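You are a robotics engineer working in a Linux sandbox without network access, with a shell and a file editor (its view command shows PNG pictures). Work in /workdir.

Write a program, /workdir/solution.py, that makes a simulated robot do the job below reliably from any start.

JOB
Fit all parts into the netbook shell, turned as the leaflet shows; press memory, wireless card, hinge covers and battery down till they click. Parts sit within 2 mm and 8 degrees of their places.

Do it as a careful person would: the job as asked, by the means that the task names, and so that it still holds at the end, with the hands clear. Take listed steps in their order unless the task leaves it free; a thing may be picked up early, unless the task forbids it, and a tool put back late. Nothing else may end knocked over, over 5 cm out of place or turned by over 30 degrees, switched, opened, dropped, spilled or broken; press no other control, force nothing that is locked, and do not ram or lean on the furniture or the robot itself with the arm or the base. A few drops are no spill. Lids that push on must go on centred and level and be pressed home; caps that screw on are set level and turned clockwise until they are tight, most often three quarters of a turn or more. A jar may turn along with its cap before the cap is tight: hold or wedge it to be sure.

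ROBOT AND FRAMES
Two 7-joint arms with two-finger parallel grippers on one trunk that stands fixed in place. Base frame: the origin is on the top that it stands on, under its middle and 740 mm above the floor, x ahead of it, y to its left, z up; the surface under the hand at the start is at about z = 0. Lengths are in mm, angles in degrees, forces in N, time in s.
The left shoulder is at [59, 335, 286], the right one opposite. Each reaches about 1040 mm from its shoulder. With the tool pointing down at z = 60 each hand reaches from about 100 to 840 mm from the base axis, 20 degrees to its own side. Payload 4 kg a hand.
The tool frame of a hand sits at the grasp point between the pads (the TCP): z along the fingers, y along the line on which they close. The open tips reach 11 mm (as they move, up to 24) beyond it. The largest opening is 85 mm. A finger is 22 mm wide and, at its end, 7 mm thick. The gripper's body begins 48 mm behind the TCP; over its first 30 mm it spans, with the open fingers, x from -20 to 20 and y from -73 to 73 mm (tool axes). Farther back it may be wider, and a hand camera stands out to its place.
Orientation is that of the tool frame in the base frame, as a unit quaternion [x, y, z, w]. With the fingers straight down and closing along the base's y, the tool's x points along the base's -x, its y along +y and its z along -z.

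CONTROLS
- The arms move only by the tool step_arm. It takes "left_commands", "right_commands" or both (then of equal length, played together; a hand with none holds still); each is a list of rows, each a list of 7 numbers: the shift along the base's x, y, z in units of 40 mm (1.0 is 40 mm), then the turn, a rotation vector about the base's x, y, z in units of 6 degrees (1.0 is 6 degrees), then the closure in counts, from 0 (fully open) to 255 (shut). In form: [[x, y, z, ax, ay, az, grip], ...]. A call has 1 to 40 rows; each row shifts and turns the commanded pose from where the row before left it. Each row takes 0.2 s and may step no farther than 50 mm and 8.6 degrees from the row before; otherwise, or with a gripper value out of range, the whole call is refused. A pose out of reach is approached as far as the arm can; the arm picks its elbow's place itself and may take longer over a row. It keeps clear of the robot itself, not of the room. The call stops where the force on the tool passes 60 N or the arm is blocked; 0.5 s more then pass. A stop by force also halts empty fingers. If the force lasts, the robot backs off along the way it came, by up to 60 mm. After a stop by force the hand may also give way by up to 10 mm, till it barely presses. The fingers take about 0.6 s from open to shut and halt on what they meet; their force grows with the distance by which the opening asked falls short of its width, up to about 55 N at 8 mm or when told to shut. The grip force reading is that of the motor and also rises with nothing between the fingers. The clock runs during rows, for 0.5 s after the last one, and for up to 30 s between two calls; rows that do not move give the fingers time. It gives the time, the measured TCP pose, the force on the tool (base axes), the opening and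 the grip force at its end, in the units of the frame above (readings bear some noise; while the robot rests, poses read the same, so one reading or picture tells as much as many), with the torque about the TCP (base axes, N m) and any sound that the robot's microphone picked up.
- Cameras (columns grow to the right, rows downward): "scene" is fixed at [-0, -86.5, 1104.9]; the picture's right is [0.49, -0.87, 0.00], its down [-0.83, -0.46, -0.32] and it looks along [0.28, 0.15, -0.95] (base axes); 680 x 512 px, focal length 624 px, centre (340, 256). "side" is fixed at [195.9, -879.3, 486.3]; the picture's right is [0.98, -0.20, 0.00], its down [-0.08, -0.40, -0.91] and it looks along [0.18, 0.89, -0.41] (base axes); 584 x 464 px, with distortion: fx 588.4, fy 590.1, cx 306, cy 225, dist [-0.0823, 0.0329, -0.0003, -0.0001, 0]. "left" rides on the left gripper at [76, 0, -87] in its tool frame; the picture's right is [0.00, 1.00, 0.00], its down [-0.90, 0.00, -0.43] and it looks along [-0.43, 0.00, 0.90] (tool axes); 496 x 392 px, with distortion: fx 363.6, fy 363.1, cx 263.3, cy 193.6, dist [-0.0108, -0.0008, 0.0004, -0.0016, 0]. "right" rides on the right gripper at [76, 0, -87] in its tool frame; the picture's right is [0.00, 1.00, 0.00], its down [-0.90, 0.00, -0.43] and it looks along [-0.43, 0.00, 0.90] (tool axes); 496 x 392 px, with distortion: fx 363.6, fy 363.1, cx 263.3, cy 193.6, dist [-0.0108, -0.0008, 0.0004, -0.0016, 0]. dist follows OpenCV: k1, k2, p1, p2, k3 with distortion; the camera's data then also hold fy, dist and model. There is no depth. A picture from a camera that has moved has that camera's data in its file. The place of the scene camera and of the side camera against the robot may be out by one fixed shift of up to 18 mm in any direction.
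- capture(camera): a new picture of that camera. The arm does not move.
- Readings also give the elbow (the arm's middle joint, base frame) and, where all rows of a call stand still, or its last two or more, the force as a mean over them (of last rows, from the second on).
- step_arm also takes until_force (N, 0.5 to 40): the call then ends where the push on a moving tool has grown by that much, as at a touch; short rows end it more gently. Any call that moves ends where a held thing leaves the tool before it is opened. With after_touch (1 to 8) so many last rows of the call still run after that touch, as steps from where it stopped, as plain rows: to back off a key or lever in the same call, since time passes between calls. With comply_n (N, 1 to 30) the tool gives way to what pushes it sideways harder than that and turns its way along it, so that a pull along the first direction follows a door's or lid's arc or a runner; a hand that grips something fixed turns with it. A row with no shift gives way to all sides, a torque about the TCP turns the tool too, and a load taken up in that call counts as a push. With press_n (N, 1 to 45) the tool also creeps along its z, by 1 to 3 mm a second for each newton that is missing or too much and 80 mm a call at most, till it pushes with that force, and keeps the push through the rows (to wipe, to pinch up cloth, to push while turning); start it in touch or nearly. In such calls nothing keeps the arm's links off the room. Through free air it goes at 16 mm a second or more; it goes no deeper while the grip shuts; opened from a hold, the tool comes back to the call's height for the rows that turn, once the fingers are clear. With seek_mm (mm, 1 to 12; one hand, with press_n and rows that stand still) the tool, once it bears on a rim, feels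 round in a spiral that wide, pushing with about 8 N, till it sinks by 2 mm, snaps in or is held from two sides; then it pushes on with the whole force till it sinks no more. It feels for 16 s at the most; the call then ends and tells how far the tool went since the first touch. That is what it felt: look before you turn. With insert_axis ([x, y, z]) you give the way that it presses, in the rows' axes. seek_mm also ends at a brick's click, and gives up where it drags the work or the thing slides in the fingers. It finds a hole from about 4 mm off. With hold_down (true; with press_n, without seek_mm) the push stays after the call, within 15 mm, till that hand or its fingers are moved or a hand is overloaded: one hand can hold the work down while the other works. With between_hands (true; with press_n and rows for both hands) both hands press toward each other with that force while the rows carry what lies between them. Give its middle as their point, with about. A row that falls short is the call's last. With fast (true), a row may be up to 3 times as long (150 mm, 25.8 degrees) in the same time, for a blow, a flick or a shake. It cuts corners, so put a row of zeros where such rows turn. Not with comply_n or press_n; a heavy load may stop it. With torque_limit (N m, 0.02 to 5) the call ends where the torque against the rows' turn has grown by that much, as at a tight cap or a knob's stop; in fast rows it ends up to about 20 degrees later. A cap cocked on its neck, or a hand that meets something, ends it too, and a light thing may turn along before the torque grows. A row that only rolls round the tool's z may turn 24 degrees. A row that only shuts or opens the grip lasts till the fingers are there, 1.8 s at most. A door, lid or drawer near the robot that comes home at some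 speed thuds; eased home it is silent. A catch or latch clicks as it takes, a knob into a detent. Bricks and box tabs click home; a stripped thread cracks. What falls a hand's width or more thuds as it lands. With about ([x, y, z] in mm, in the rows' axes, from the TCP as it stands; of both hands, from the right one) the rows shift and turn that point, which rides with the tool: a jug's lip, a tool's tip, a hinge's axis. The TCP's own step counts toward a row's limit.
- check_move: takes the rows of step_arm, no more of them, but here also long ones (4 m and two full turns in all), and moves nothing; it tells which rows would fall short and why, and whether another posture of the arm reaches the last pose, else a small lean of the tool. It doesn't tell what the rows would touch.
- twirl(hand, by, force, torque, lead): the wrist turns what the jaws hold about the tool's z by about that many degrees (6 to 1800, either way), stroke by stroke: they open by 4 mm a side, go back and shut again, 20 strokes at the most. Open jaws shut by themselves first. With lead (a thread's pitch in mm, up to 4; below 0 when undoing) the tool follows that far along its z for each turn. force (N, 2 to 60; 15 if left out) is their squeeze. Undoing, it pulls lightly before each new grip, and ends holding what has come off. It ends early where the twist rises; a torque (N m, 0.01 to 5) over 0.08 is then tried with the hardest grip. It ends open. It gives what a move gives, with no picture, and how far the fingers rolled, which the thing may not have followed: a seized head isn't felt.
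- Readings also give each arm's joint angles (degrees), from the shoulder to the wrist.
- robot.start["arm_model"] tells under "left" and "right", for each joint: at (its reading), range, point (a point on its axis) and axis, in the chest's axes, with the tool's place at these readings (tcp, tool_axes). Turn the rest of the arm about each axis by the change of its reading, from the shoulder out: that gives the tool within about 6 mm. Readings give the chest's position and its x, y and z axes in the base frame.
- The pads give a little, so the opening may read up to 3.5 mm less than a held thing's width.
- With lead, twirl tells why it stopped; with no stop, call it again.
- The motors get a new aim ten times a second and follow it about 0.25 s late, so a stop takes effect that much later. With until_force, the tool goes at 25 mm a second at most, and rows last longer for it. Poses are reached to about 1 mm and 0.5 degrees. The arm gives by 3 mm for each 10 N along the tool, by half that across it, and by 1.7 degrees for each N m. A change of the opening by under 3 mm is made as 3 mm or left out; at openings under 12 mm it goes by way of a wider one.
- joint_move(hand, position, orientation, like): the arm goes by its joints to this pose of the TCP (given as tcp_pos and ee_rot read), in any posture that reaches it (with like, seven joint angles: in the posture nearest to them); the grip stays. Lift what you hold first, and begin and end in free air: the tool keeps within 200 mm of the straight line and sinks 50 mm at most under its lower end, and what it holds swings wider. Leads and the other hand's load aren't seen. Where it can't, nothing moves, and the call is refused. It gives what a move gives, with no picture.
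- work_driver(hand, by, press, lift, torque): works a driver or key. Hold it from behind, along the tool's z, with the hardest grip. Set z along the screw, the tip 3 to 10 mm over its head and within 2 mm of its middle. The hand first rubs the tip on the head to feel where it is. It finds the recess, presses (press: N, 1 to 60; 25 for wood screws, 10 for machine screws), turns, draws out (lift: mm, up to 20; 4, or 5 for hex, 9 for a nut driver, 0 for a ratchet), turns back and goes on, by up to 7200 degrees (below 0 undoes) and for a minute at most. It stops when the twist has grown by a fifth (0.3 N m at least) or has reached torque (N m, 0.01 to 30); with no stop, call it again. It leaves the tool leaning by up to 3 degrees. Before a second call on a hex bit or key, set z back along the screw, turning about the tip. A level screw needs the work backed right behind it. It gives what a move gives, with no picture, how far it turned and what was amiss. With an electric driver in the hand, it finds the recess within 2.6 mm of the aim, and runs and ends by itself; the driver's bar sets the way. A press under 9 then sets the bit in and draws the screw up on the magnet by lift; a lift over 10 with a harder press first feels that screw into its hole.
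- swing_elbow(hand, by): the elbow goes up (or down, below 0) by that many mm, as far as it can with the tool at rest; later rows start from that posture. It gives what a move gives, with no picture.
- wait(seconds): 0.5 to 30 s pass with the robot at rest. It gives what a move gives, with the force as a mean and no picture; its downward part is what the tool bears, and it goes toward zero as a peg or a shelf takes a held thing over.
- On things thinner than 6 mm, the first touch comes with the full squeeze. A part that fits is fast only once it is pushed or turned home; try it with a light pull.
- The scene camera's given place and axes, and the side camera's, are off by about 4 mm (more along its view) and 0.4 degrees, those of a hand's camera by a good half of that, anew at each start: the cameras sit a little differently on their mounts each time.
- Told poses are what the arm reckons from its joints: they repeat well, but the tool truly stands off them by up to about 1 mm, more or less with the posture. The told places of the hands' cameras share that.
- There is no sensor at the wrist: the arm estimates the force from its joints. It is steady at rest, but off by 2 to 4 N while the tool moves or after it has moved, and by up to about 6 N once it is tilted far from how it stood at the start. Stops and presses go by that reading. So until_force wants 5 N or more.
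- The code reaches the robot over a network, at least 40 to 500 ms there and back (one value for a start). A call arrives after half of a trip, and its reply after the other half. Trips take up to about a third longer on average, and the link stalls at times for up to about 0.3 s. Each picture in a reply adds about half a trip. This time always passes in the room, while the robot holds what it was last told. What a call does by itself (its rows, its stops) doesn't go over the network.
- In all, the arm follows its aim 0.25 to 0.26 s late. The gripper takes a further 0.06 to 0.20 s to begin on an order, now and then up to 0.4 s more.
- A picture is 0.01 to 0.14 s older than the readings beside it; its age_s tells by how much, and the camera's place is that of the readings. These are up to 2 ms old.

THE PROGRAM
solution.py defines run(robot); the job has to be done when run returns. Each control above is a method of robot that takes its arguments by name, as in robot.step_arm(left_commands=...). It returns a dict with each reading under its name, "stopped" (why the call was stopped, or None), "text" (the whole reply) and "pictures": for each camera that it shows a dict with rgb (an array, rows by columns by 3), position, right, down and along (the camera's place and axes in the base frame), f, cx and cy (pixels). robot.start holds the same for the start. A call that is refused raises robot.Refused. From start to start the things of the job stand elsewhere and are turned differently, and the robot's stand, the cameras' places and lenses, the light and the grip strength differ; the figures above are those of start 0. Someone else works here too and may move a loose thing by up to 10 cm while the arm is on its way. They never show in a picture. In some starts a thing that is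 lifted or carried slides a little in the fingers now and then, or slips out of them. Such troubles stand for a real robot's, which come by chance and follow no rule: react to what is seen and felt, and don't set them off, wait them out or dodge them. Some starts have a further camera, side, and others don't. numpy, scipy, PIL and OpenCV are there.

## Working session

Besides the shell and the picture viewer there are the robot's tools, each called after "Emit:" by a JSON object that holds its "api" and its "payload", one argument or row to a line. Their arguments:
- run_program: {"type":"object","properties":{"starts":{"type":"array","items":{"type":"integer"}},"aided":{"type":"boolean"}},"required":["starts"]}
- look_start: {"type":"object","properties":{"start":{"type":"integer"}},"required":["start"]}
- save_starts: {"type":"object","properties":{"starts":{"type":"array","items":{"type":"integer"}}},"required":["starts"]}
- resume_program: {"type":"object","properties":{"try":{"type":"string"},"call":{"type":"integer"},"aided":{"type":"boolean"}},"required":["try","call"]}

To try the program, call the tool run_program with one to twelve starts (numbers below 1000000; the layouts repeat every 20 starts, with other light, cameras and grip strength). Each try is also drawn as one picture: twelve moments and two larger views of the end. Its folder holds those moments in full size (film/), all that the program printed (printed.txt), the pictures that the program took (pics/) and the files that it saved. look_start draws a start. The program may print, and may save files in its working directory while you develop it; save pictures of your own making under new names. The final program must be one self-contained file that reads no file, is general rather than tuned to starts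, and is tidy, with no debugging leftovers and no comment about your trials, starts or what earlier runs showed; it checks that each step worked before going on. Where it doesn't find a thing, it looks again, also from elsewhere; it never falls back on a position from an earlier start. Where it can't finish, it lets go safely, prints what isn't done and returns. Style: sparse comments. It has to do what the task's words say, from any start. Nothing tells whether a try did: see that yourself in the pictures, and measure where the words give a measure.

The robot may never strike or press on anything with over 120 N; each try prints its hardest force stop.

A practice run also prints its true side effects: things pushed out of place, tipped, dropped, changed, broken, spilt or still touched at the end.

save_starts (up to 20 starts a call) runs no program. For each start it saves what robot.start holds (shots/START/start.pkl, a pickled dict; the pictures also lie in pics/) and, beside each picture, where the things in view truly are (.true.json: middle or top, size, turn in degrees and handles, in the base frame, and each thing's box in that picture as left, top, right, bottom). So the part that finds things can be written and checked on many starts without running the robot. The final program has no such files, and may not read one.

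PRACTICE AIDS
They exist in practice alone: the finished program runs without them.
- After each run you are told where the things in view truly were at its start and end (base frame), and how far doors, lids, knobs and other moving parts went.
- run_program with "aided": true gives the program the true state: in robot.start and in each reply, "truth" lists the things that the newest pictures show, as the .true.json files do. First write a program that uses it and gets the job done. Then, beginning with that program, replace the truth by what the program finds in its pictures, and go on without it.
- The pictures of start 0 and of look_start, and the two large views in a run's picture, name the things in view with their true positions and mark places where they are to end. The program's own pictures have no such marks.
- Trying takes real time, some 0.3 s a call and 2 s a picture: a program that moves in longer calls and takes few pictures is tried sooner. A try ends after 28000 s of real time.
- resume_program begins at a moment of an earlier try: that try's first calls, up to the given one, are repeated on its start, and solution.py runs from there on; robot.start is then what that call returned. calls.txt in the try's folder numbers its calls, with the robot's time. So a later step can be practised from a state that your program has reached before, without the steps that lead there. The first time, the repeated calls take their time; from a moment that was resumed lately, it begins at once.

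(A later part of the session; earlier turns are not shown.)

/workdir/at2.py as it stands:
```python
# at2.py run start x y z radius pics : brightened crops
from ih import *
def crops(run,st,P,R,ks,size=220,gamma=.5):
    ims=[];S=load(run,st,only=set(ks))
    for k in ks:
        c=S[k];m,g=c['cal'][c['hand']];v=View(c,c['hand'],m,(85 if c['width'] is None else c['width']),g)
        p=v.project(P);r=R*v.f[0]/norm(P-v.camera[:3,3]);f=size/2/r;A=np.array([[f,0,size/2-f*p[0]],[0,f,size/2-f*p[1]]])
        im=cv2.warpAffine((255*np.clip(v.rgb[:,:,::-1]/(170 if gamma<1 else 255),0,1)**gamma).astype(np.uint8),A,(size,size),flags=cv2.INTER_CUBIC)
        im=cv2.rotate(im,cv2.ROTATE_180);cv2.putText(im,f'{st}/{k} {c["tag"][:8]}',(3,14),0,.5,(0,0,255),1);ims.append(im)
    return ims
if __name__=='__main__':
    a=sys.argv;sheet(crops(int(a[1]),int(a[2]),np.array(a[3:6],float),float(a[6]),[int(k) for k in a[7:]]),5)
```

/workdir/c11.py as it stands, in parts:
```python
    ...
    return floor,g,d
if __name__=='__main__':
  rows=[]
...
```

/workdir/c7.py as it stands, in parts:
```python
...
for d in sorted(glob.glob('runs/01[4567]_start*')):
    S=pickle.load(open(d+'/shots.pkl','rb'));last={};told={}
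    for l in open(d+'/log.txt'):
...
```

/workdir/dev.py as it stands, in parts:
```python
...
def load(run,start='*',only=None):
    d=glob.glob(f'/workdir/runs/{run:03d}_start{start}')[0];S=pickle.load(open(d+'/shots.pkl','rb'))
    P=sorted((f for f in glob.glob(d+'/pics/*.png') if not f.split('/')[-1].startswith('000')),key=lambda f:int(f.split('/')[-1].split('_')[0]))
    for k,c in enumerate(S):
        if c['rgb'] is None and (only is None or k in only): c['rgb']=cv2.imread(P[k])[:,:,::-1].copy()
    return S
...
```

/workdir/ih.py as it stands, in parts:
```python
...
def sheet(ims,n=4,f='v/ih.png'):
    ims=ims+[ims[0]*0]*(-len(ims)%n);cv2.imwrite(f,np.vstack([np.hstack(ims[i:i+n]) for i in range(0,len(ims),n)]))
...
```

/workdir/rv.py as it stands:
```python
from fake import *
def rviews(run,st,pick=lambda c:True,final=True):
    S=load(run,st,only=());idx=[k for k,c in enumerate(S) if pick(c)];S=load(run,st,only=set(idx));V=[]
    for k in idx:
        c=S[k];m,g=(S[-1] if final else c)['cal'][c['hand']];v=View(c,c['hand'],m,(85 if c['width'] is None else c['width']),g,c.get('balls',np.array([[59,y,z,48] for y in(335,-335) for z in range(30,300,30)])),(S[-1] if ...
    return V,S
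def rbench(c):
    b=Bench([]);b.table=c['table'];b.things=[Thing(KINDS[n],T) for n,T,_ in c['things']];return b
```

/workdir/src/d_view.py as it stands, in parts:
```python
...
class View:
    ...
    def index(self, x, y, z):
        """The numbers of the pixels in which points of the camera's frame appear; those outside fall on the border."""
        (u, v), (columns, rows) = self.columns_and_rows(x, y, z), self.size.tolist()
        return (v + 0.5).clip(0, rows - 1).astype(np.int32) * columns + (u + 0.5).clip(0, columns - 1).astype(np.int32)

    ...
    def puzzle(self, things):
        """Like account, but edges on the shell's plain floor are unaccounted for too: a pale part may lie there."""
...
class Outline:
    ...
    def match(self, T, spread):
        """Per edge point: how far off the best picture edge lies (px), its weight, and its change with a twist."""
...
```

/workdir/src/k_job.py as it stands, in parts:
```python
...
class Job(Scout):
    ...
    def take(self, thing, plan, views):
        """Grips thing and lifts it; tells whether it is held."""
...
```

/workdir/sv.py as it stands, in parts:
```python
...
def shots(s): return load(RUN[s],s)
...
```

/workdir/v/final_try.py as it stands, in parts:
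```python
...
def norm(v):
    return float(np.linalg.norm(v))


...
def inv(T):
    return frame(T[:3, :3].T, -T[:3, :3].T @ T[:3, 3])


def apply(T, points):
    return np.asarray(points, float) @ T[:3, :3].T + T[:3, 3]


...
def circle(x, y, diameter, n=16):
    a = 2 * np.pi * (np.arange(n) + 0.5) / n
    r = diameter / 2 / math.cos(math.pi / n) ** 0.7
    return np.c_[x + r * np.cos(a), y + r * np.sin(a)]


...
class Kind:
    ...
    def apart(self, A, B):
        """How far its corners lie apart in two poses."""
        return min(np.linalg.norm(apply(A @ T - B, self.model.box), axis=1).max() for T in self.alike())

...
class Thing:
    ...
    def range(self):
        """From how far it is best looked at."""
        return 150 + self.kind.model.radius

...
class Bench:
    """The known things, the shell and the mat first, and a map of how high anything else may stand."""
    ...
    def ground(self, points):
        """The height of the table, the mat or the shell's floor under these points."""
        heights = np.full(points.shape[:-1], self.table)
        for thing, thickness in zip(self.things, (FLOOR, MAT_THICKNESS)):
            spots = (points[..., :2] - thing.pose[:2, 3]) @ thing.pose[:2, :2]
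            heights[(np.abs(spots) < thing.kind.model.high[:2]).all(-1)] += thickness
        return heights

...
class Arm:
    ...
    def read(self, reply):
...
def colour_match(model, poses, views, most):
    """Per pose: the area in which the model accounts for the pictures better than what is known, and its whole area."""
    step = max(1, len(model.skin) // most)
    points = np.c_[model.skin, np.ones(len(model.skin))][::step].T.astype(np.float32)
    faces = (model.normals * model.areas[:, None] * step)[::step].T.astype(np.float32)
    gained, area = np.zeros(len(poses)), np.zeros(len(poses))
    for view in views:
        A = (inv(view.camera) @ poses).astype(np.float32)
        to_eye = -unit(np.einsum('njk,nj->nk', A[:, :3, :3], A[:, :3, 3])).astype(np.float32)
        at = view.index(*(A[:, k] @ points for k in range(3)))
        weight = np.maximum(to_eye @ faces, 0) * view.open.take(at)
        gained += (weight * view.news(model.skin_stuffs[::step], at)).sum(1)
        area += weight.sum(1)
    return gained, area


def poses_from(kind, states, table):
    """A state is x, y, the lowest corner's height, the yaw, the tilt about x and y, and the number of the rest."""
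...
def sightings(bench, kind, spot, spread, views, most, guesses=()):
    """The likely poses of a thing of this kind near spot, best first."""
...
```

View /workdir/v/ih.png

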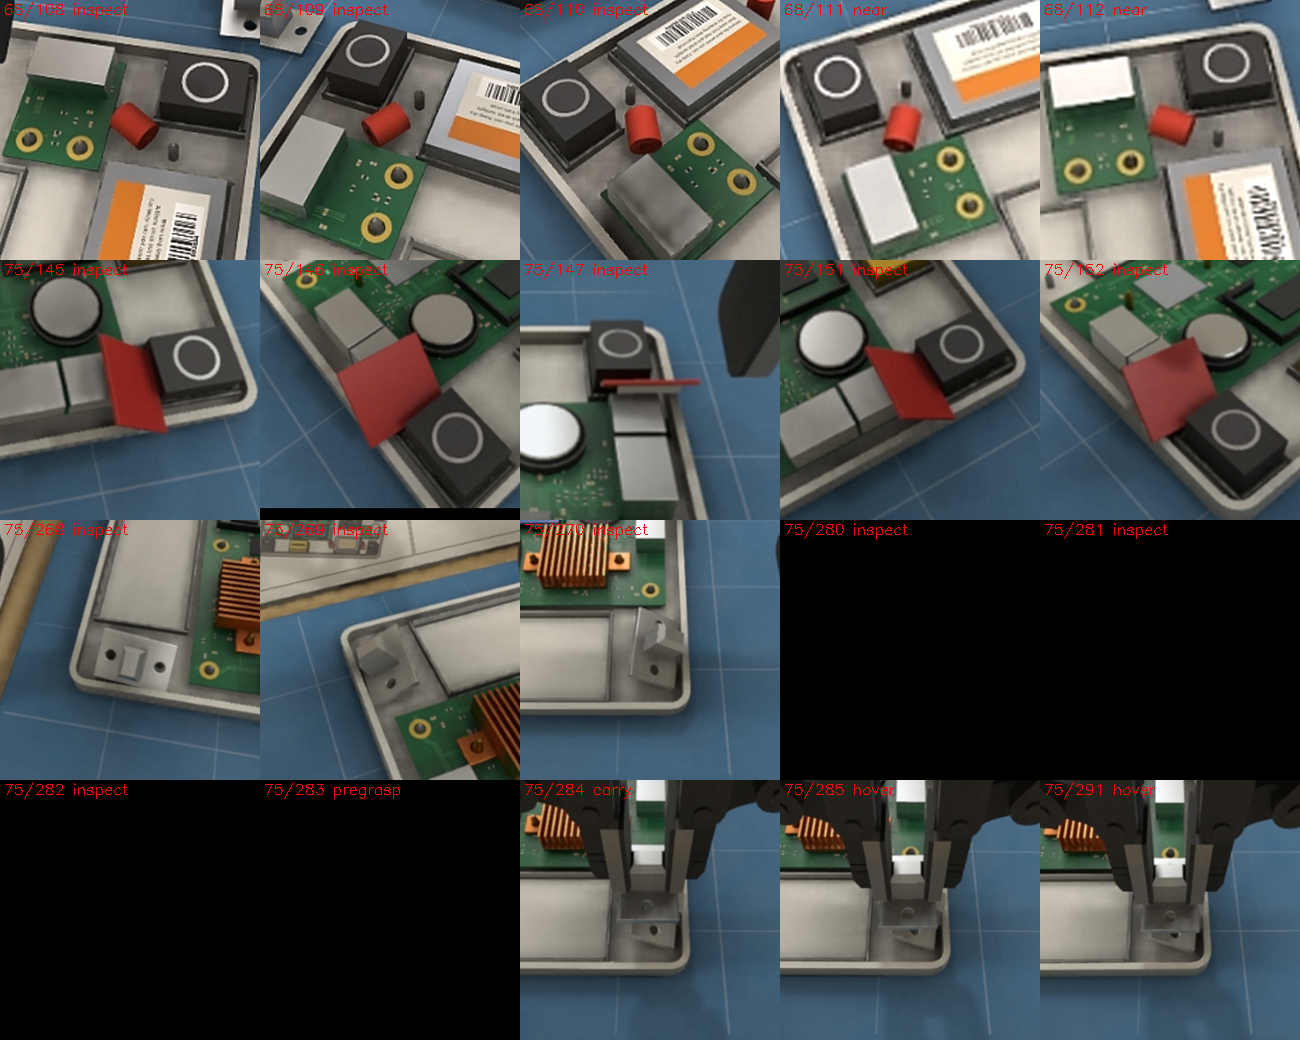

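```bash
cd /workdir && export OMP_NUM_THREADS=1 OPENBLAS_NUM_THREADS=1 && sed -n '/#1079 /,/#1123 /p' runs/019_start75/log.txt | cut -c1-170 | grep -v "check\|step"; sed -n '/#634 /,/#692 /p' runs/019_start75/log.txt | cut -c1-170 | grep "study\|seen"; for s in 68 77; do echo "== $s"; grep -B14 "^SEARCH" runs/019_start$s/log.txt | grep "study\|SEARCH\|seen"| cut -c1-150; done; grep -h "^study" runs/019_*/log.txt | grep -o "study [a-z ]* \|c-\?[0-9.]* e[0-9.]* q-\?[0-9.]*" | paste - - | awk '{q=substr($NF,2)+0; if (q<0.9) print}' | sort | head -50
```

```text
SLIPPED
  #1086 pic 268 right inspect hinge
  #1089 pic 269 right inspect hinge
  #1092 pic 270 right inspect hinge
study hinge 3 ('hinge', array([ 461.81, -134.65,   19.99]), 133, 'c0.52 e0.26 q0.58')
  #1095 pic 271 right near
  #1098 pic 272 right near
  #1101 pic 273 right near
  seen hinge [ 465.46 -128.46   16.44] c0.59 e0.32 s0.09 q0.70 3
  not wireless card [ 354.83 -130.06   28.87] c0.46 e0.43 s0.06 q0.75 3
  not wireless card [ 353.53 -131.53   24.75] c0.43 e0.34 s0.12 q0.56 3
  not wireless card [559.43 -84.52  15.21] c0.21 e0.17 s0.00 q0.37 3
  not wireless card [469.37  46.71  14.3 ] c0.38 e0.24 s0.03 q0.43 3
  not hinge [565.98 -78.32  10.43] c0.74 e0.29 s0.56 q0.11 3
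  not hinge [566.73 -78.07  14.39] c0.75 e0.27 s0.54 q0.07 3
  not hinge [ 561.03 -175.22   13.51] c0.74 e0.27 s0.59 q0.03 3
  not hinge [ 561.53 -180.17   16.28] c0.74 e0.26 s0.59 q-0.07 3
  #1104 pic 274 right inspect hinge
  #1107 pic 275 right inspect hinge
  #1110 t1777 swin r 0 g [463.8, -111.3, 85.8] F [-0.9, -1.9, 1.5] w 84.7 0.1 q [26, 41, -16, 96, 28, 55, 42] {'hand': 'right', 'by': 16.67720728516042} 
  #1111 pic 276 right inspect hinge
study hinge 3 ('hinge', array([ 459.05, -133.79,   16.43]), 134, 'c0.54 e0.26 q0.55')
  #1114 pic 277 right near
  #1117 pic 278 right near
  #1120 pic 279 right near
  not hinge [ 463.38 -135.23   20.41] c0.49 e0.33 s0.08 q0.70 3
  not wireless card [ 355.32 -130.79   30.22] c0.48 e0.39 s0.06 q0.74 3
  not hinge [ 464.07 -131.13   17.17] c0.50 e0.36 s0.08 q0.65 3
  seen wireless card [307.78  34.7   15.61] c0.40 e0.27 s0.02 q0.61 2
  not hinge [556.38 -90.32  12.92] c0.77 e0.38 s0.37 q0.51 3
  not wireless card [455.79  44.85  16.17] c0.32 e0.32 s0.02 q0.54 2
  not hinge [311.8  -49.67  17.93] c0.25 e0.27 s0.02 q0.40 2
  not hinge [ 556.66 -110.64   13.  ] c0.73 e0.36 s0.46 q0.29 3
  not wireless card [ 460.18 -135.83   24.62] c0.11 e0.27 s0.00 q0.34 3
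  not wireless card [ 462.67 -133.23   20.96] c0.14 e0.24 s0.00 q0.30 3
  not wireless card [311.99 -49.58  18.69] c0.15 e0.16 s0.01 q0.26 2
  not hinge [ 564.17 -181.02   16.71] c0.79 e0.27 s0.68 q-0.16 3
  #1123 pic 280 right inspect hinge
study wireless card 3 ('wireless card', array([ 384.48, -168.2 ,   32.94]), 10, 'c-0.53 e0.19 q-0.39')
  seen wireless card [ 355.02 -130.68   29.63] c0.47 e0.42 s0.07 q0.74 3
study wireless card 3 ('wireless card', array([ 355.43, -130.39,   30.3 ]), 45, 'c0.46 e0.35 q0.70')
  seen wireless card [ 355.06 -129.75   29.35] c0.46 e0.39 s0.04 q0.75 3
study wireless card 3 ('wireless card', array([ 355.3 , -130.49,   30.53]), 44, 'c0.46 e0.34 q0.70')
== 68
SEARCH coin cell
SEARCH coin cell
== 77
SEARCH hinge
SEARCH hinge
SEARCH hinge
SEARCH hinge
study coin cell 	c0.11 e0.12 q0.12
study coin cell 	c0.13 e0.12 q0.09
study coin cell 	c0.16 e0.79 q0.88
study coin cell 	c0.31 e0.18 q0.45
study coin cell 	c0.35 e0.49 q0.75
study coin cell 	c0.47 e0.18 q0.55
study coin cell 	c0.56 e0.44 q0.80
study drive buffer 	c-0.57 e0.26 q-0.36
study flash drive 	c0.58 e0.45 q0.87
study heat sink 	c0.59 e0.32 q0.72
study hinge 	c-0.98 e0.22 q-0.80
study hinge 	c0.40 e0.42 q0.53
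study hinge 	c0.46 e0.29 q0.60
study hinge 	c0.47 e0.36 q0.63
study hinge 	c0.49 e0.40 q0.75
study hinge 	c0.50 e0.40 q0.71
study hinge 	c0.52 e0.26 q0.58
study hinge 	c0.53 e0.19 q0.51
study hinge 	c0.54 e0.26 q0.55
study hinge 	c0.55 e0.18 q0.57
study hinge 	c0.55 e0.21 q0.60
study hinge 	c0.55 e0.23 q0.56
study hinge 	c0.57 e0.25 q0.54
study hinge 	c0.58 e0.18 q0.49
study hinge 	c0.59 e0.20 q0.59
study hinge 	c0.60 e0.20 q0.59
study hinge 	c0.60 e0.23 q0.60
study hinge 	c0.60 e0.24 q0.61
study hinge 	c0.63 e0.26 q0.68
study hinge 	c0.69 e0.23 q0.49
study hinge 	c0.76 e0.33 q0.34
study hinge 	c0.77 e0.34 q0.38
study hinge cover 	c-0.00 e0.38 q0.28
study hinge cover 	c-0.71 e0.28 q-0.67
study memory module 	c0.31 e0.51 q0.69
study memory module 	c0.39 e0.51 q0.78
study speaker 	c-0.93 e0.01 q-0.97
study speaker 	c-0.97 e0.05 q-0.96
study speaker 	c0.21 e0.58 q0.79
study speaker 	c0.76 e0.50 q0.86
study wireless card 	c-0.53 e0.19 q-0.39
study wireless card 	c0.24 e0.14 q-0.03
study wireless card 	c0.26 e0.15 q0.36
study wireless card 	c0.32 e0.23 q0.46
study wireless card 	c0.36 e0.34 q0.63
study wireless card 	c0.36 e0.36 q0.62
study wireless card 	c0.37 e0.34 q0.64
study wireless card 	c0.43 e0.38 q0.80
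study wireless card 	c0.46 e0.34 q0.70
study wireless card 	c0.46 e0.35 q0.70
```

```bash
cd /workdir && export OMP_NUM_THREADS=1 OPENBLAS_NUM_THREADS=1 && cat > c14.py <<'EOF'
# collects studies of parts on or by the shell that came out poorly
from at2 import *
import re
cases=[]
for d in sorted(glob.glob('runs/01[89]_start*')):
    run,st=map(int,re.findall(r'\d+',d));L=open(d+'/log.txt').read().split('\n');pics=[]
    try: S=pickle.load(open(d+'/shots.pkl','rb'))
    except Exception: continue
    for l in L:
        m=re.match(r'\s+#\d+ pic (\d+) \w+ (.*)',l)
        if m: pics.append(int(m[1]))
        m=re.match(r"study ([a-z ]+) 3 \('([a-z ]+)', array\(\[(.*?)\]\), (\d+), 'c(.*) e(.*) q(.*)'",l)
        if m and pics[-1]<len(S) and float(m[5])>0.25 and (float(m[7])<.8 or float(m[6])<.4):
            P=np.array(m[3].split(','),float);sh=S[pics[-1]]['things'][0][1]
            if (np.abs(apply(inv(sh),P)[:2])<[140,98]).all() and sum(c[:3]==(run,st,m[1]) and norm(c[3]-P)<20 for c in cases)<2: cases.append((run,st,m[1],P,pics[-3:],l[l.index("'c"):]))
pickle.dump(cases,open('v/cases.pkl','wb'))
ims=[]
for i,c in enumerate(cases): print(i,*c);ims+=crops(c[0],c[1],c[3],32,c[4][:1],180,1)
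sheet(ims,7)
EOF
python3 c14.py
```

```text
0 18 60 heat sink [385.81 107.8   23.13] [205, 206, 207] 'c0.76 e0.33 q0.91')
1 18 60 battery [411.59   2.64  32.61] [421, 422, 423] 'c0.48 e0.68 q0.76')
2 18 60 battery [411.76   8.43  33.05] [550, 551, 552] 'c0.48 e0.67 q0.77')
3 18 61 flash drive [ 623.95 -319.63   22.03] [66, 67, 68] 'c0.29 e0.71 q0.70')
4 18 66 flash drive [ 423.34 -204.08   20.53] [493, 494, 495] 'c0.34 e0.67 q0.68')
5 18 66 flash drive [ 422.97 -203.55   20.85] [497, 498, 499] 'c0.33 e0.64 q0.67')
6 18 68 battery [353.87 -71.76  34.23] [394, 395, 396] 'c0.43 e0.64 q0.69')
7 18 68 battery [407.78  -1.47  32.9 ] [507, 508, 509] 'c0.47 e0.70 q0.70')
8 18 68 wireless card [347.03  26.49  25.15] [609, 610, 611] 'c0.49 e0.39 q0.87')
9 18 68 wireless card [346.    31.05  25.52] [623, 624, 625] 'c0.49 e0.38 q0.86')
10 18 69 flash drive [395.04 -99.63  22.66] [62, 63, 64] 'c0.27 e0.74 q0.75')
11 18 71 flash drive [ 357.58 -117.37   21.87] [65, 66, 67] 'c0.27 e0.69 q0.73')
12 18 71 wireless card [405.26  32.41  25.58] [169, 170, 171] 'c0.37 e0.43 q0.73')
13 18 71 fan [424.62 -44.66  16.  ] [276, 277, 278] 'c0.27 e0.23 q0.14')
14 18 71 fan [424.8  -36.27  26.89] [282, 283, 284] 'c0.47 e0.58 q0.78')
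15 18 71 heat sink [257.64  98.9   21.9 ] [701, 702, 703] 'c0.51 e0.34 q0.73')
16 19 68 coin cell [319.28  95.82  26.07] [145, 146, 147] 'coin cell', array([319.28,  95.82,  26.07]), 35, 'c0.35 e0.49 q0.75')
17 19 68 memory module [312.98 117.15  33.8 ] [212, 213, 214] 'c0.31 e0.51 q0.69')
18 19 70 hinge [413.95 -66.    18.43] [194, 195, 196] 'c0.47 e0.36 q0.63')
19 19 70 hinge [439.85   5.77  17.51] [204, 205, 206] 'c0.50 e0.40 q0.71')
20 19 72 hinge [ 350.14 -129.22   15.18] [208, 209, 210] 'c0.40 e0.42 q0.53')
21 19 74 heat sink [371.36  88.94  19.32] [198, 199, 200] 'c0.59 e0.32 q0.72')
22 19 75 wireless card [ 355.43 -130.39   30.3 ] [151, 152, 153] 'c0.46 e0.35 q0.70')
23 19 75 wireless card [ 355.3  -130.49   30.53] [157, 158, 159] 'c0.46 e0.34 q0.70')
24 19 75 hinge [ 461.81 -134.65   19.99] [268, 269, 270] 'c0.52 e0.26 q0.58')
25 19 75 hinge [ 459.05 -133.79   16.43] [274, 275, 276] 'c0.54 e0.26 q0.55')
```

View /workdir/v/ih.png

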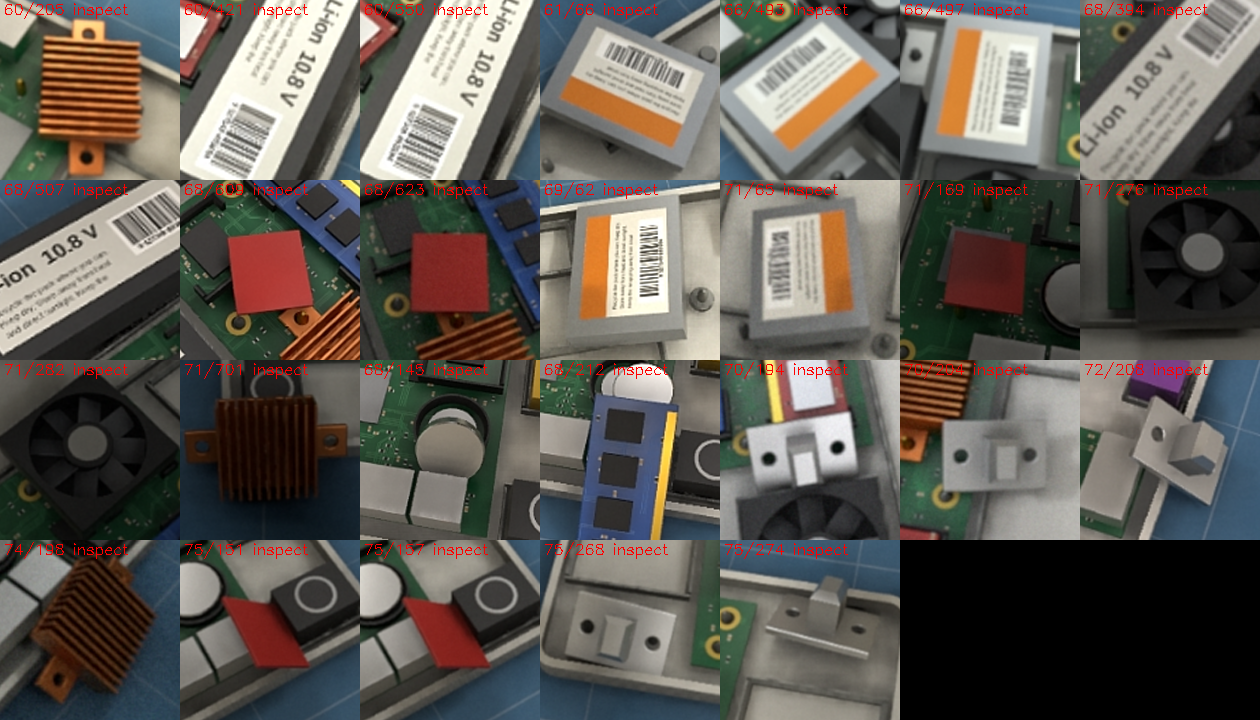

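```bash
cd /workdir && export OMP_NUM_THREADS=1 OPENBLAS_NUM_THREADS=1 && grep -n "seen hinge\|not hinge \[ 5[23]\|study hinge 3\|SEARCH\|FILL hinge$\|DROP hinge$\|PLAN hinge (" runs/019_start77/log.txt | cut -c1-150; grep "inspect hinge$" runs/019_start77/log.txt | awk '{printf "%s ",$3}'; echo; grep -h "seen hinge\|study hinge 3" runs/016_start37/log.txt runs/018_start6[06]/log.txt | cut -c1-150
```

```text
106:  seen hinge [ 348.19 -240.52   18.05] c0.92 e0.76 s0.00 q1.67 4
114:  seen hinge cover [ 257.6  -394.8    16.85] c0.64 e0.68 s0.02 q1.28 4
117:  seen hinge cover [150.23  35.85   9.17] c0.41 e0.61 s0.00 q1.02 4
118:  not hinge [ 527.31 -381.     14.27] c0.46 e0.32 s0.04 q0.59 3
1349:==== FILL hinge
1362:study hinge 3 ('hinge', array([ 348.39, -240.17,   17.69]), 0, 'c0.88 e0.69 q1.58')
1363:PLAN hinge ('left', 64, np.float64(1.4), 10, 4.0, 0.0, 'seat', array([ 0. ,  0. , 32.5]), 0, 0)
1411:==== FILL hinge
1412:SEARCH hinge
1452:  seen hinge [305.43 239.49  16.94] c0.58 e0.21 s0.02 q0.75 4
1453:  not hinge [ 528.41 -381.7    16.41] c0.47 e0.28 s0.06 q0.62 2
1469:study hinge 3 ('hinge', array([309.07, 237.83,  16.51]), 7, 'c0.60 e0.23 q0.60')
1479:  seen hinge [308.67 238.14  16.25] c0.60 e0.29 s0.10 q0.71 3
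1492:study hinge 3 ('hinge', array([302.66, 241.63,  20.25]), 18, 'c0.59 e0.20 q0.59')
1507:SEARCH hinge
1548:  seen hinge [ 527.71 -382.06   14.07] c0.50 e0.30 s0.08 q0.63 3
1564:study hinge 3 ('hinge', array([ 532.26, -382.76,   14.44]), 25, 'c0.49 e0.40 q0.75')
1574:  seen hinge [ 526.6  -381.99   17.37] c0.51 e0.25 s0.08 q0.63 3
1588:study hinge 3 ('hinge', array([ 528.99, -382.84,   14.66]), 0, 'c0.46 e0.29 q0.60')
1599:  not hinge [ 532.7  -382.65   16.15] c0.51 e0.45 s0.07 q0.81 3
1604:  not hinge [ 532.11 -487.95   13.85] c0.79 e0.17 s0.73 q-0.28 3
1667:  seen hinge cover [477.79  16.99  19.64] c0.85 e0.71 s0.00 q1.55 3
2041:==== FILL hinge
2042:SEARCH hinge
2081:  seen hinge [305.33 237.97  20.18] c0.61 e0.19 s0.03 q0.72 4
2082:  not hinge [ 528.26 -384.43   16.8 ] c0.44 e0.28 s0.07 q0.58 2
2097:study hinge 3 ('hinge', array([309.35, 237.73,  16.4 ]), 8, 'c0.60 e0.24 q0.61')
2107:  seen hinge [308.  240.8  17.5] c0.57 e0.25 s0.08 q0.71 3
2121:study hinge 3 ('hinge', array([304.2 , 241.35,  19.58]), 11, 'c0.60 e0.20 q0.59')
2136:SEARCH hinge
2177:  seen hinge [ 532.37 -383.61   12.65] c0.48 e0.42 s0.08 q0.70 3
2193:study hinge 3 ('hinge', array([ 533.37, -382.57,   14.67]), 31, 'c0.52 e0.51 q0.90')
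2194:PLAN hinge ('right', 97, np.float64(4.4), 10, 4.0, 0.0, 'seat', array([-4.7 ,  0.  , 32.13]), 20, 11)
2210:DROP hinge
2227:study hinge 3 ('hinge', array([ 512.17, -327.66,   17.44]), 0, 'c0.86 e0.66 q1.49')
2228:PLAN hinge ('right', 96, np.float64(1.3), 10, 4.0, 0.0, 'seat', array([ 0. ,  0. , 32.5]), 0, 0)
196 197 198 217 218 219 223 224 225 241 242 243 247 248 249 320 321 322 326 327 328 344 345 346 348 349 350 
  seen hinge [ 349.83 -240.11   16.59] c0.92 e0.78 s0.00 q1.69 4
  seen hinge cover [ 259.52 -394.46   15.61] c0.58 e0.66 s0.02 q1.20 4
  seen hinge cover [150.99  37.26   8.15] c0.37 e0.63 s0.00 q1.01 4
  seen hinge [ 530.23 -381.91   12.56] c0.51 e0.29 s0.06 q0.67 3
study hinge 3 ('hinge', array([ 348.12, -240.11,   17.3 ]), 0, 'c0.88 e0.60 q1.48')
study hinge 3 ('hinge', array([ 530.64, -383.71,   14.32]), 10, 'c0.52 e0.30 q0.62')
  seen hinge [ 531.56 -383.22   16.55] c0.60 e0.37 s0.08 q0.81 3
study hinge 3 ('hinge', array([ 532.94, -382.63,   15.49]), 22, 'c0.60 e0.37 q0.82')
  seen hinge [ 273.42 -279.69   17.66] c0.89 e0.75 s0.00 q1.63 4
  seen hinge cover [ 139.12 -293.99    9.71] c0.40 e0.65 s0.01 q1.03 4
  seen hinge cover [114.08 122.08   8.7 ] c0.36 e0.60 s0.00 q0.96 4
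  seen hinge [479.38   6.25  18.34] c0.52 e0.29 s0.02 q0.79 4
study hinge 3 ('hinge', array([482.46,   6.39,  14.01]), 31, 'c0.66 e0.41 q1.01')
study hinge 3 ('hinge', array([412.73, -87.49,  22.99]), 12, 'c0.07 e0.49 q0.45')
study hinge 3 ('hinge', array([ 273.73, -279.18,   17.59]), 0, 'c0.89 e0.62 q1.51')
  seen hinge [251.66 290.45   5.26] c0.63 e0.27 s0.03 q0.77 4
study hinge 3 ('hinge', array([257.18, 289.42,  17.69]), 0, 'c0.54 e0.12 q0.50')
  seen hinge [260.83 288.55   8.9 ] c0.64 e0.33 s0.06 q0.79 3
study hinge 3 ('hinge', array([259.81, 290.74,   8.65]), 151, 'c0.66 e0.27 q0.71')
  seen hinge cover [ 138.97 -294.58    8.49] c0.46 e0.74 s0.00 q1.20 4
  seen hinge cover [ 97.21 188.39   8.27] c0.38 e0.68 s0.00 q1.07 3
  seen hinge cover [ 139.03 -293.62    8.77] c0.59 e0.66 s0.00 q1.25 4
  seen hinge cover [ 97.61 188.96   9.28] c0.50 e0.64 s0.00 q1.14 4
  seen hinge cover [ 74.66 269.21   9.44] c0.53 e0.74 s0.01 q1.21 3
  seen hinge [260.5  200.89   9.49] c0.46 e0.26 s0.01 q0.65 3
study hinge 3 ('hinge', array([260.82, 201.27,  13.88]), 116, 'c0.25 e0.18 q0.32')
  seen hinge [260.72 291.6    6.96] c0.61 e0.32 s0.04 q0.78 3
study hinge 3 ('hinge', array([259.46, 289.28,  16.02]), 7, 'c0.52 e0.19 q0.46')
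  seen hinge [259.74 291.27   7.26] c0.66 e0.31 s0.08 q0.77 3
study hinge 3 ('hinge', array([259.62, 290.43,   8.26]), 153, 'c0.56 e0.24 q0.60')
  seen hinge [250.89 289.07  18.55] c0.74 e0.29 s0.16 q0.69 3
study hinge 3 ('hinge', array([251.51, 288.54,  11.07]), 143, 'c0.57 e0.23 q0.50')
  seen hinge [253.47 285.03  19.85] c0.61 e0.23 s0.07 q0.69 3
study hinge 3 ('hinge', array([259.99, 289.98,   8.55]), 152, 'c0.56 e0.25 q0.63')
  seen hinge cover [ 138.84 -294.44    8.65] c0.50 e0.70 s0.00 q1.21 4
  seen hinge cover [ 138.98 -293.93    8.94] c0.62 e0.67 s0.00 q1.29 4
  seen hinge cover [ 138.72 -294.26    7.85] c0.46 e0.73 s0.00 q1.19 3
  seen hinge cover [ 139.08 -293.97    8.9 ] c0.61 e0.69 s0.00 q1.29 4
  seen hinge [259.89 290.21   9.64] c0.62 e0.26 s0.04 q0.74 4
study hinge 3 ('hinge', array([259.3 , 290.25,   7.86]), 154, 'c0.56 e0.24 q0.62')
  seen hinge [261.13 287.99   8.28] c0.63 e0.33 s0.05 q0.80 3
study hinge 3 ('hinge', array([260.85, 288.56,  10.14]), 151, 'c0.62 e0.27 q0.69')
  seen hinge cover [ 139.   -294.4     8.43] c0.48 e0.74 s0.00 q1.21 4
  seen hinge cover [ 138.93 -293.91    9.03] c0.60 e0.69 s0.00 q1.29 4
  seen hinge [ 370.51 -310.75   18.55] c0.92 e0.74 s0.00 q1.66 4
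  seen hinge [ 499.99 -462.28   13.41] c0.74 e0.54 s0.10 q1.09 4
  seen hinge cover [ 252.57 -423.38   17.66] c0.52 e0.58 s0.00 q1.10 4
  seen hinge cover [ 226.33 -300.54   17.59] c0.62 e0.40 s0.04 q0.97 4
study hinge 3 ('hinge', array([ 370.05, -310.93,   17.23]), 5, 'c-0.97 e0.05 q-0.96')
  seen hinge [ 287.96 -269.39   18.42] c0.91 e0.65 s0.00 q1.56 3
study hinge 3 ('hinge', array([ 500.37, -462.84,   14.92]), 15, 'c0.74 e0.45 q1.09')
study hinge 3 ('hinge', array([ 287.91, -269.46,   17.46]), 0, 'c0.92 e0.62 q1.53')
  seen hinge [ 288.1  -268.82   18.52] c0.91 e0.72 s0.00 q1.63 4
  seen hinge [ 500.45 -462.28   15.05] c0.80 e0.68 s0.10 q1.29 3
  seen hinge cover [ 252.75 -422.7    17.34] c0.54 e0.57 s0.00 q1.10 3
  seen hinge cover [ 226.88 -300.27   17.33] c0.55 e0.54 s0.03 q1.04 4
  seen hinge [ 287.45 -269.19   18.3 ] c0.94 e0.68 s0.00 q1.62 3
  seen hinge [ 500.33 -462.39   14.54] c0.82 e0.65 s0.07 q1.33 3
  seen hinge cover [ 252.24 -422.97   17.82] c0.59 e0.58 s0.00 q1.18 4
  seen hinge cover [ 226.53 -300.5    17.62] c0.70 e0.44 s0.03 q1.10 4
study hinge 3 ('hinge', array([ 287.95, -269.48,   17.85]), 0, 'c0.91 e0.58 q1.49')
study hinge 3 ('hinge', array([ 500.44, -463.23,   14.55]), 15, 'c0.73 e0.46 q1.10')
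study hinge 3 ('hinge', array([ 501.8 , -339.76,   18.02]), 0, 'c0.92 e0.57 q1.49')
```

```bash
cd /workdir && export OMP_NUM_THREADS=1 OPENBLAS_NUM_THREADS=1 && python3 - <<'EOF'
from at2 import *
ims=crops(19,77,np.array([533,-383,14.]),35,[241,242,243,247,248,249,344,345,346],240,1)+crops(19,77,np.array([306,239,14.]),45,[217,218,219],240,1)
sheet(ims,6)
EOF
```

```text
(no output)
```

View /workdir/v/ih.png

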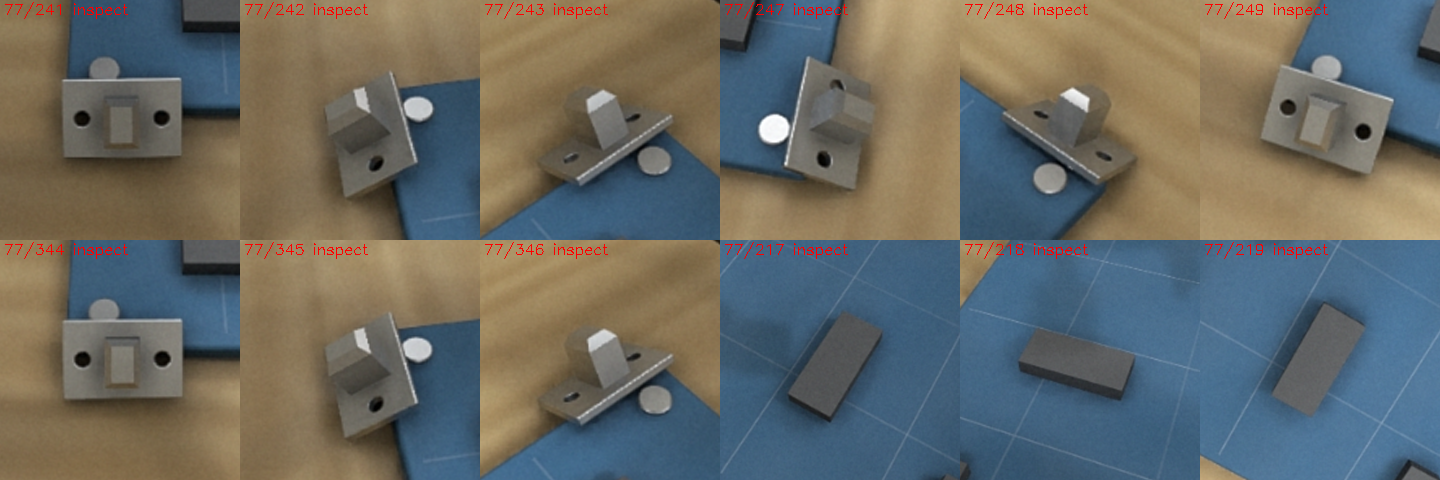

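```bash
cd /workdir && export OMP_NUM_THREADS=1 OPENBLAS_NUM_THREADS=1 && cat > c15.py <<'EOF'
from at2 import *
from c11 import things_at, rviews
import dev
def grain(v,s):
    dy,dx=np.gradient(v.image,axis=(0,1));g=((dx+1j*dy)**2).mean(-1);g=g/(np.abs(g)+49)
    return ndimage.gaussian_filter(g.astype(np.complex64),s)
def edge_match(model,poses,views,most):
    step=max(1,len(model.edge_points)//most)
    points=np.c_[model.edge_points,np.ones(len(model.edge_points))][::step].T.astype(np.float32)
    ways,sides=model.edge_ways[::step].T.astype(np.float32),model.sides[::step].transpose(1,2,0).astype(np.float32)
    gained,length=np.zeros(len(poses)),np.zeros(len(poses))
    for view in views:
        A=(inv(view.camera)@poses).astype(np.float32)
        to_eye=-np.einsum('njk,nj->nk',A[:,:3,:3],A[:,:3,3])
        (x,y,z),(dx,dy,dz)=([A[:,k,:len(p)]@p for k in range(3)] for p in (points,ways))
        along,at=dx-dz*x/z+1j*(dy-dz*y/z),view.index(x,y,z)
        shown=((to_eye@sides).max(0)>0)&view.open.take(at)
        gained+=(shown*np.maximum(-(view.grain.take(at)*along.conj()**2).real,0)).sum(1)
        length+=(shown*np.abs(along)**2).sum(1)
    return gained/np.maximum(length,1)
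def rough2(bench,kind,spot,spread,views,W=2,n=500,kept=6,tries=14,its=11,tilt=16,wide=1,rests=None):
    table,rng=bench.table,bench.rng
    lowest=bench.ground(circle(*spot[:2],2*(kind.model.radius+spread))).min()-table
    def merit(states,most):
        poses=poses_from(kind,states,table);g,a=colour_match(kind.model,poses,views,most)
        return g/np.maximum(a,1)+W*edge_match(kind.model,poses,views,most)
    groups=np.array(list(itertools.product(range(len(kind.rests)),(0,1))))
    rest,tilted=np.repeat(groups,n,0).T;N=len(rest)
    states=np.c_[rng.normal(spot[:2],spread,(N,2)),rng.choice([0,8,8,15],N).clip(lowest),rng.uniform(0,360,N),rng.normal(0,tilt,(N,2))*tilted[:,None],rest]
    scores=merit(states,120)
    best=(np.argsort(-scores.reshape(-1,n))[:,:kept]+n*np.arange(len(groups))[:,None]).ravel()
    states,tilted=states[best],tilted[best]
    for scale in np.geomspace(1,0.1,its):
        steps=rng.normal(0,scale,(len(states),tries,7))*[spread/2+1,spread/2+1,4,14,tilt/2,tilt/2,0]
        steps*=rng.random(steps.shape)<0.6;steps[:,:,4:6]*=tilted[:,None,None];steps[:,0]=0
        trials=states[:,None]+steps
        trials[...,2]=np.clip(trials[...,2],max(0,lowest-2),32);trials[...,4:6]=np.clip(trials[...,4:6],-50,50)
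        scores=merit(trials.reshape(-1,7),120).reshape(-1,tries)
        states,scores=trials[np.arange(len(states)),scores.argmax(1)],scores.max(1)
    poses,found=poses_from(kind,states,table),[]
    for k in np.argsort(-scores):
        if not any(kind.apart(poses[k],T)<2.5+kind.model.radius/12 for T,t in found): found.append((poses[k],True))
        if len(found)==10: break
    return found
CASES=pickle.load(open('v/cases.pkl','rb'));CASES=[CASES[i] for i in (18,19,20,24,25)]+[(19,77,'hinge',np.array([527.7,-382,14.]),[241,242,243],''),(19,77,'hinge',np.array([526.6,-382,17.4]),[247,248,249],''),(18,68,'hinge',np.array([407,47.7,12.6]),[200,201,202],''),(19,77,'hinge',np.array([305.4,239.5,17]),[217,218,219],'')]
def prep(c):
    run,st,name,P,ks,_=c;S0=load(run,st,only=());V,S=rviews(run,st,lambda x:x['n'] in [S0[k]['n'] for k in ks])
    b=Bench([]);b.table=S[ks[0]]['table'];b.things=[]
    for n,T,s in S[ks[0]]['things']:
        t=Thing(KINDS[n],T);t.seat=s or None
        if not(n==name and not s and norm(t.middle-P)<70): b.things.append(t)
    for v in V: v.puzzle(b.things)
    return b,V,KINDS[name],P
if __name__=='__main__':
  old=dev.rough_poses;data=[prep(c) for c in CASES]
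  for spec in sys.argv[1:]:
    kw=eval('dict(%s)'%spec) if spec!='old' else None;s=kw.pop('s',1.5) if kw is not None else 1.5
    dev.rough_poses=old if kw is None else lambda *a:rough2(*a,**kw);t=time.time();out=[]
    for b,V,kind,P in data:
        for v in V: v.grain=grain(v,s)
        r=[]
        for seed in range(4):
            b.rng=np.random.default_rng(seed);x=sightings(b,kind,P,4,V,10)[0];r.append('%2.0f/%2.0f'%(100*x.edges,100*x.quality))
        out.append(' '.join(r))
    print(spec,'%.1fs'%((time.time()-t)/4/len(data)));print('   '+' | '.join(out[:5]));print('   '+' | '.join(out[5:]),flush=True)
EOF
python3 c15.py old W=2 W=4 "W=4,s=2.5" > v/t1.txt 2>&1 & python3 c15.py "W=3,n=1500,kept=16,its=16,tilt=20" "W=3,n=1500,kept=16,its=16,tilt=20,s=2.5" > v/t2.txt 2>&1; wait; cat v/t1.txt v/t2.txt
```

```text
old 0.6s
   54/99 54/100 35/67 55/99 | 35/66 36/78 36/73 51/95 | 34/51 30/52 62/97 54/87 | 24/59 25/56 34/61 25/56 | 25/51 25/55 26/55 24/53
   19/45 30/59 29/61 37/72 | 37/71 32/55 32/64 33/65 | 49/86 49/87 49/86 49/86 | 21/60 24/60 24/60 21/60
W=2 0.7s
   54/99 54/100 54/99 54/100 | 52/96 52/95 52/97 41/72 | 36/63 54/87 62/96 61/95 | 46/62 27/60 33/57 31/55 | 23/51 48/64 51/65 25/67
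   40/74 53/90 53/90 53/90 | 39/74 36/69 32/59 35/69 | 49/86 49/87 49/87 50/87 | 23/60 24/61 24/60 23/60
W=4 0.7s
   54/99 54/99 54/99 55/102 | 52/96 35/78 52/96 51/95 | 40/68 54/87 62/96 50/80 | 46/62 34/57 32/54 33/55 | 37/52 51/66 51/65 26/50
   54/90 53/90 53/90 53/90 | 54/93 54/93 30/57 54/93 | 49/86 49/87 50/87 49/87 | 23/60 23/59 23/60 23/59
W=4,s=2.5 0.7s
   55/100 53/100 55/101 55/100 | 52/96 52/96 52/96 42/71 | 56/90 54/87 62/96 62/96 | 35/54 47/63 46/62 36/60 | 27/50 50/65 51/66 26/46
   53/90 54/90 53/90 53/90 | 32/58 54/93 54/93 54/93 | 49/86 50/87 50/87 50/87 | 23/60 24/60 23/60 24/60
W=3,n=1500,kept=16,its=16,tilt=20 1.4s
   54/100 54/99 53/100 54/99 | 52/96 52/96 52/97 52/96 | 61/95 62/96 62/97 61/95 | 36/61 48/64 46/63 46/63 | 49/64 51/66 51/66 50/64
   54/90 54/91 53/90 53/90 | 54/93 54/93 54/93 54/93 | 49/86 49/87 49/87 50/87 | 23/59 23/60 23/60 23/59
W=3,n=1500,kept=16,its=16,tilt=20,s=2.5 1.4s
   54/100 53/100 54/100 53/104 | 52/96 52/96 52/96 52/96 | 62/96 62/96 62/97 62/97 | 47/63 38/61 34/60 47/63 | 51/66 51/66 50/65 50/65
   53/90 53/90 54/90 53/90 | 54/93 55/93 54/93 54/93 | 50/87 50/87 50/87 49/87 | 22/60 23/60 24/60 24/60
```

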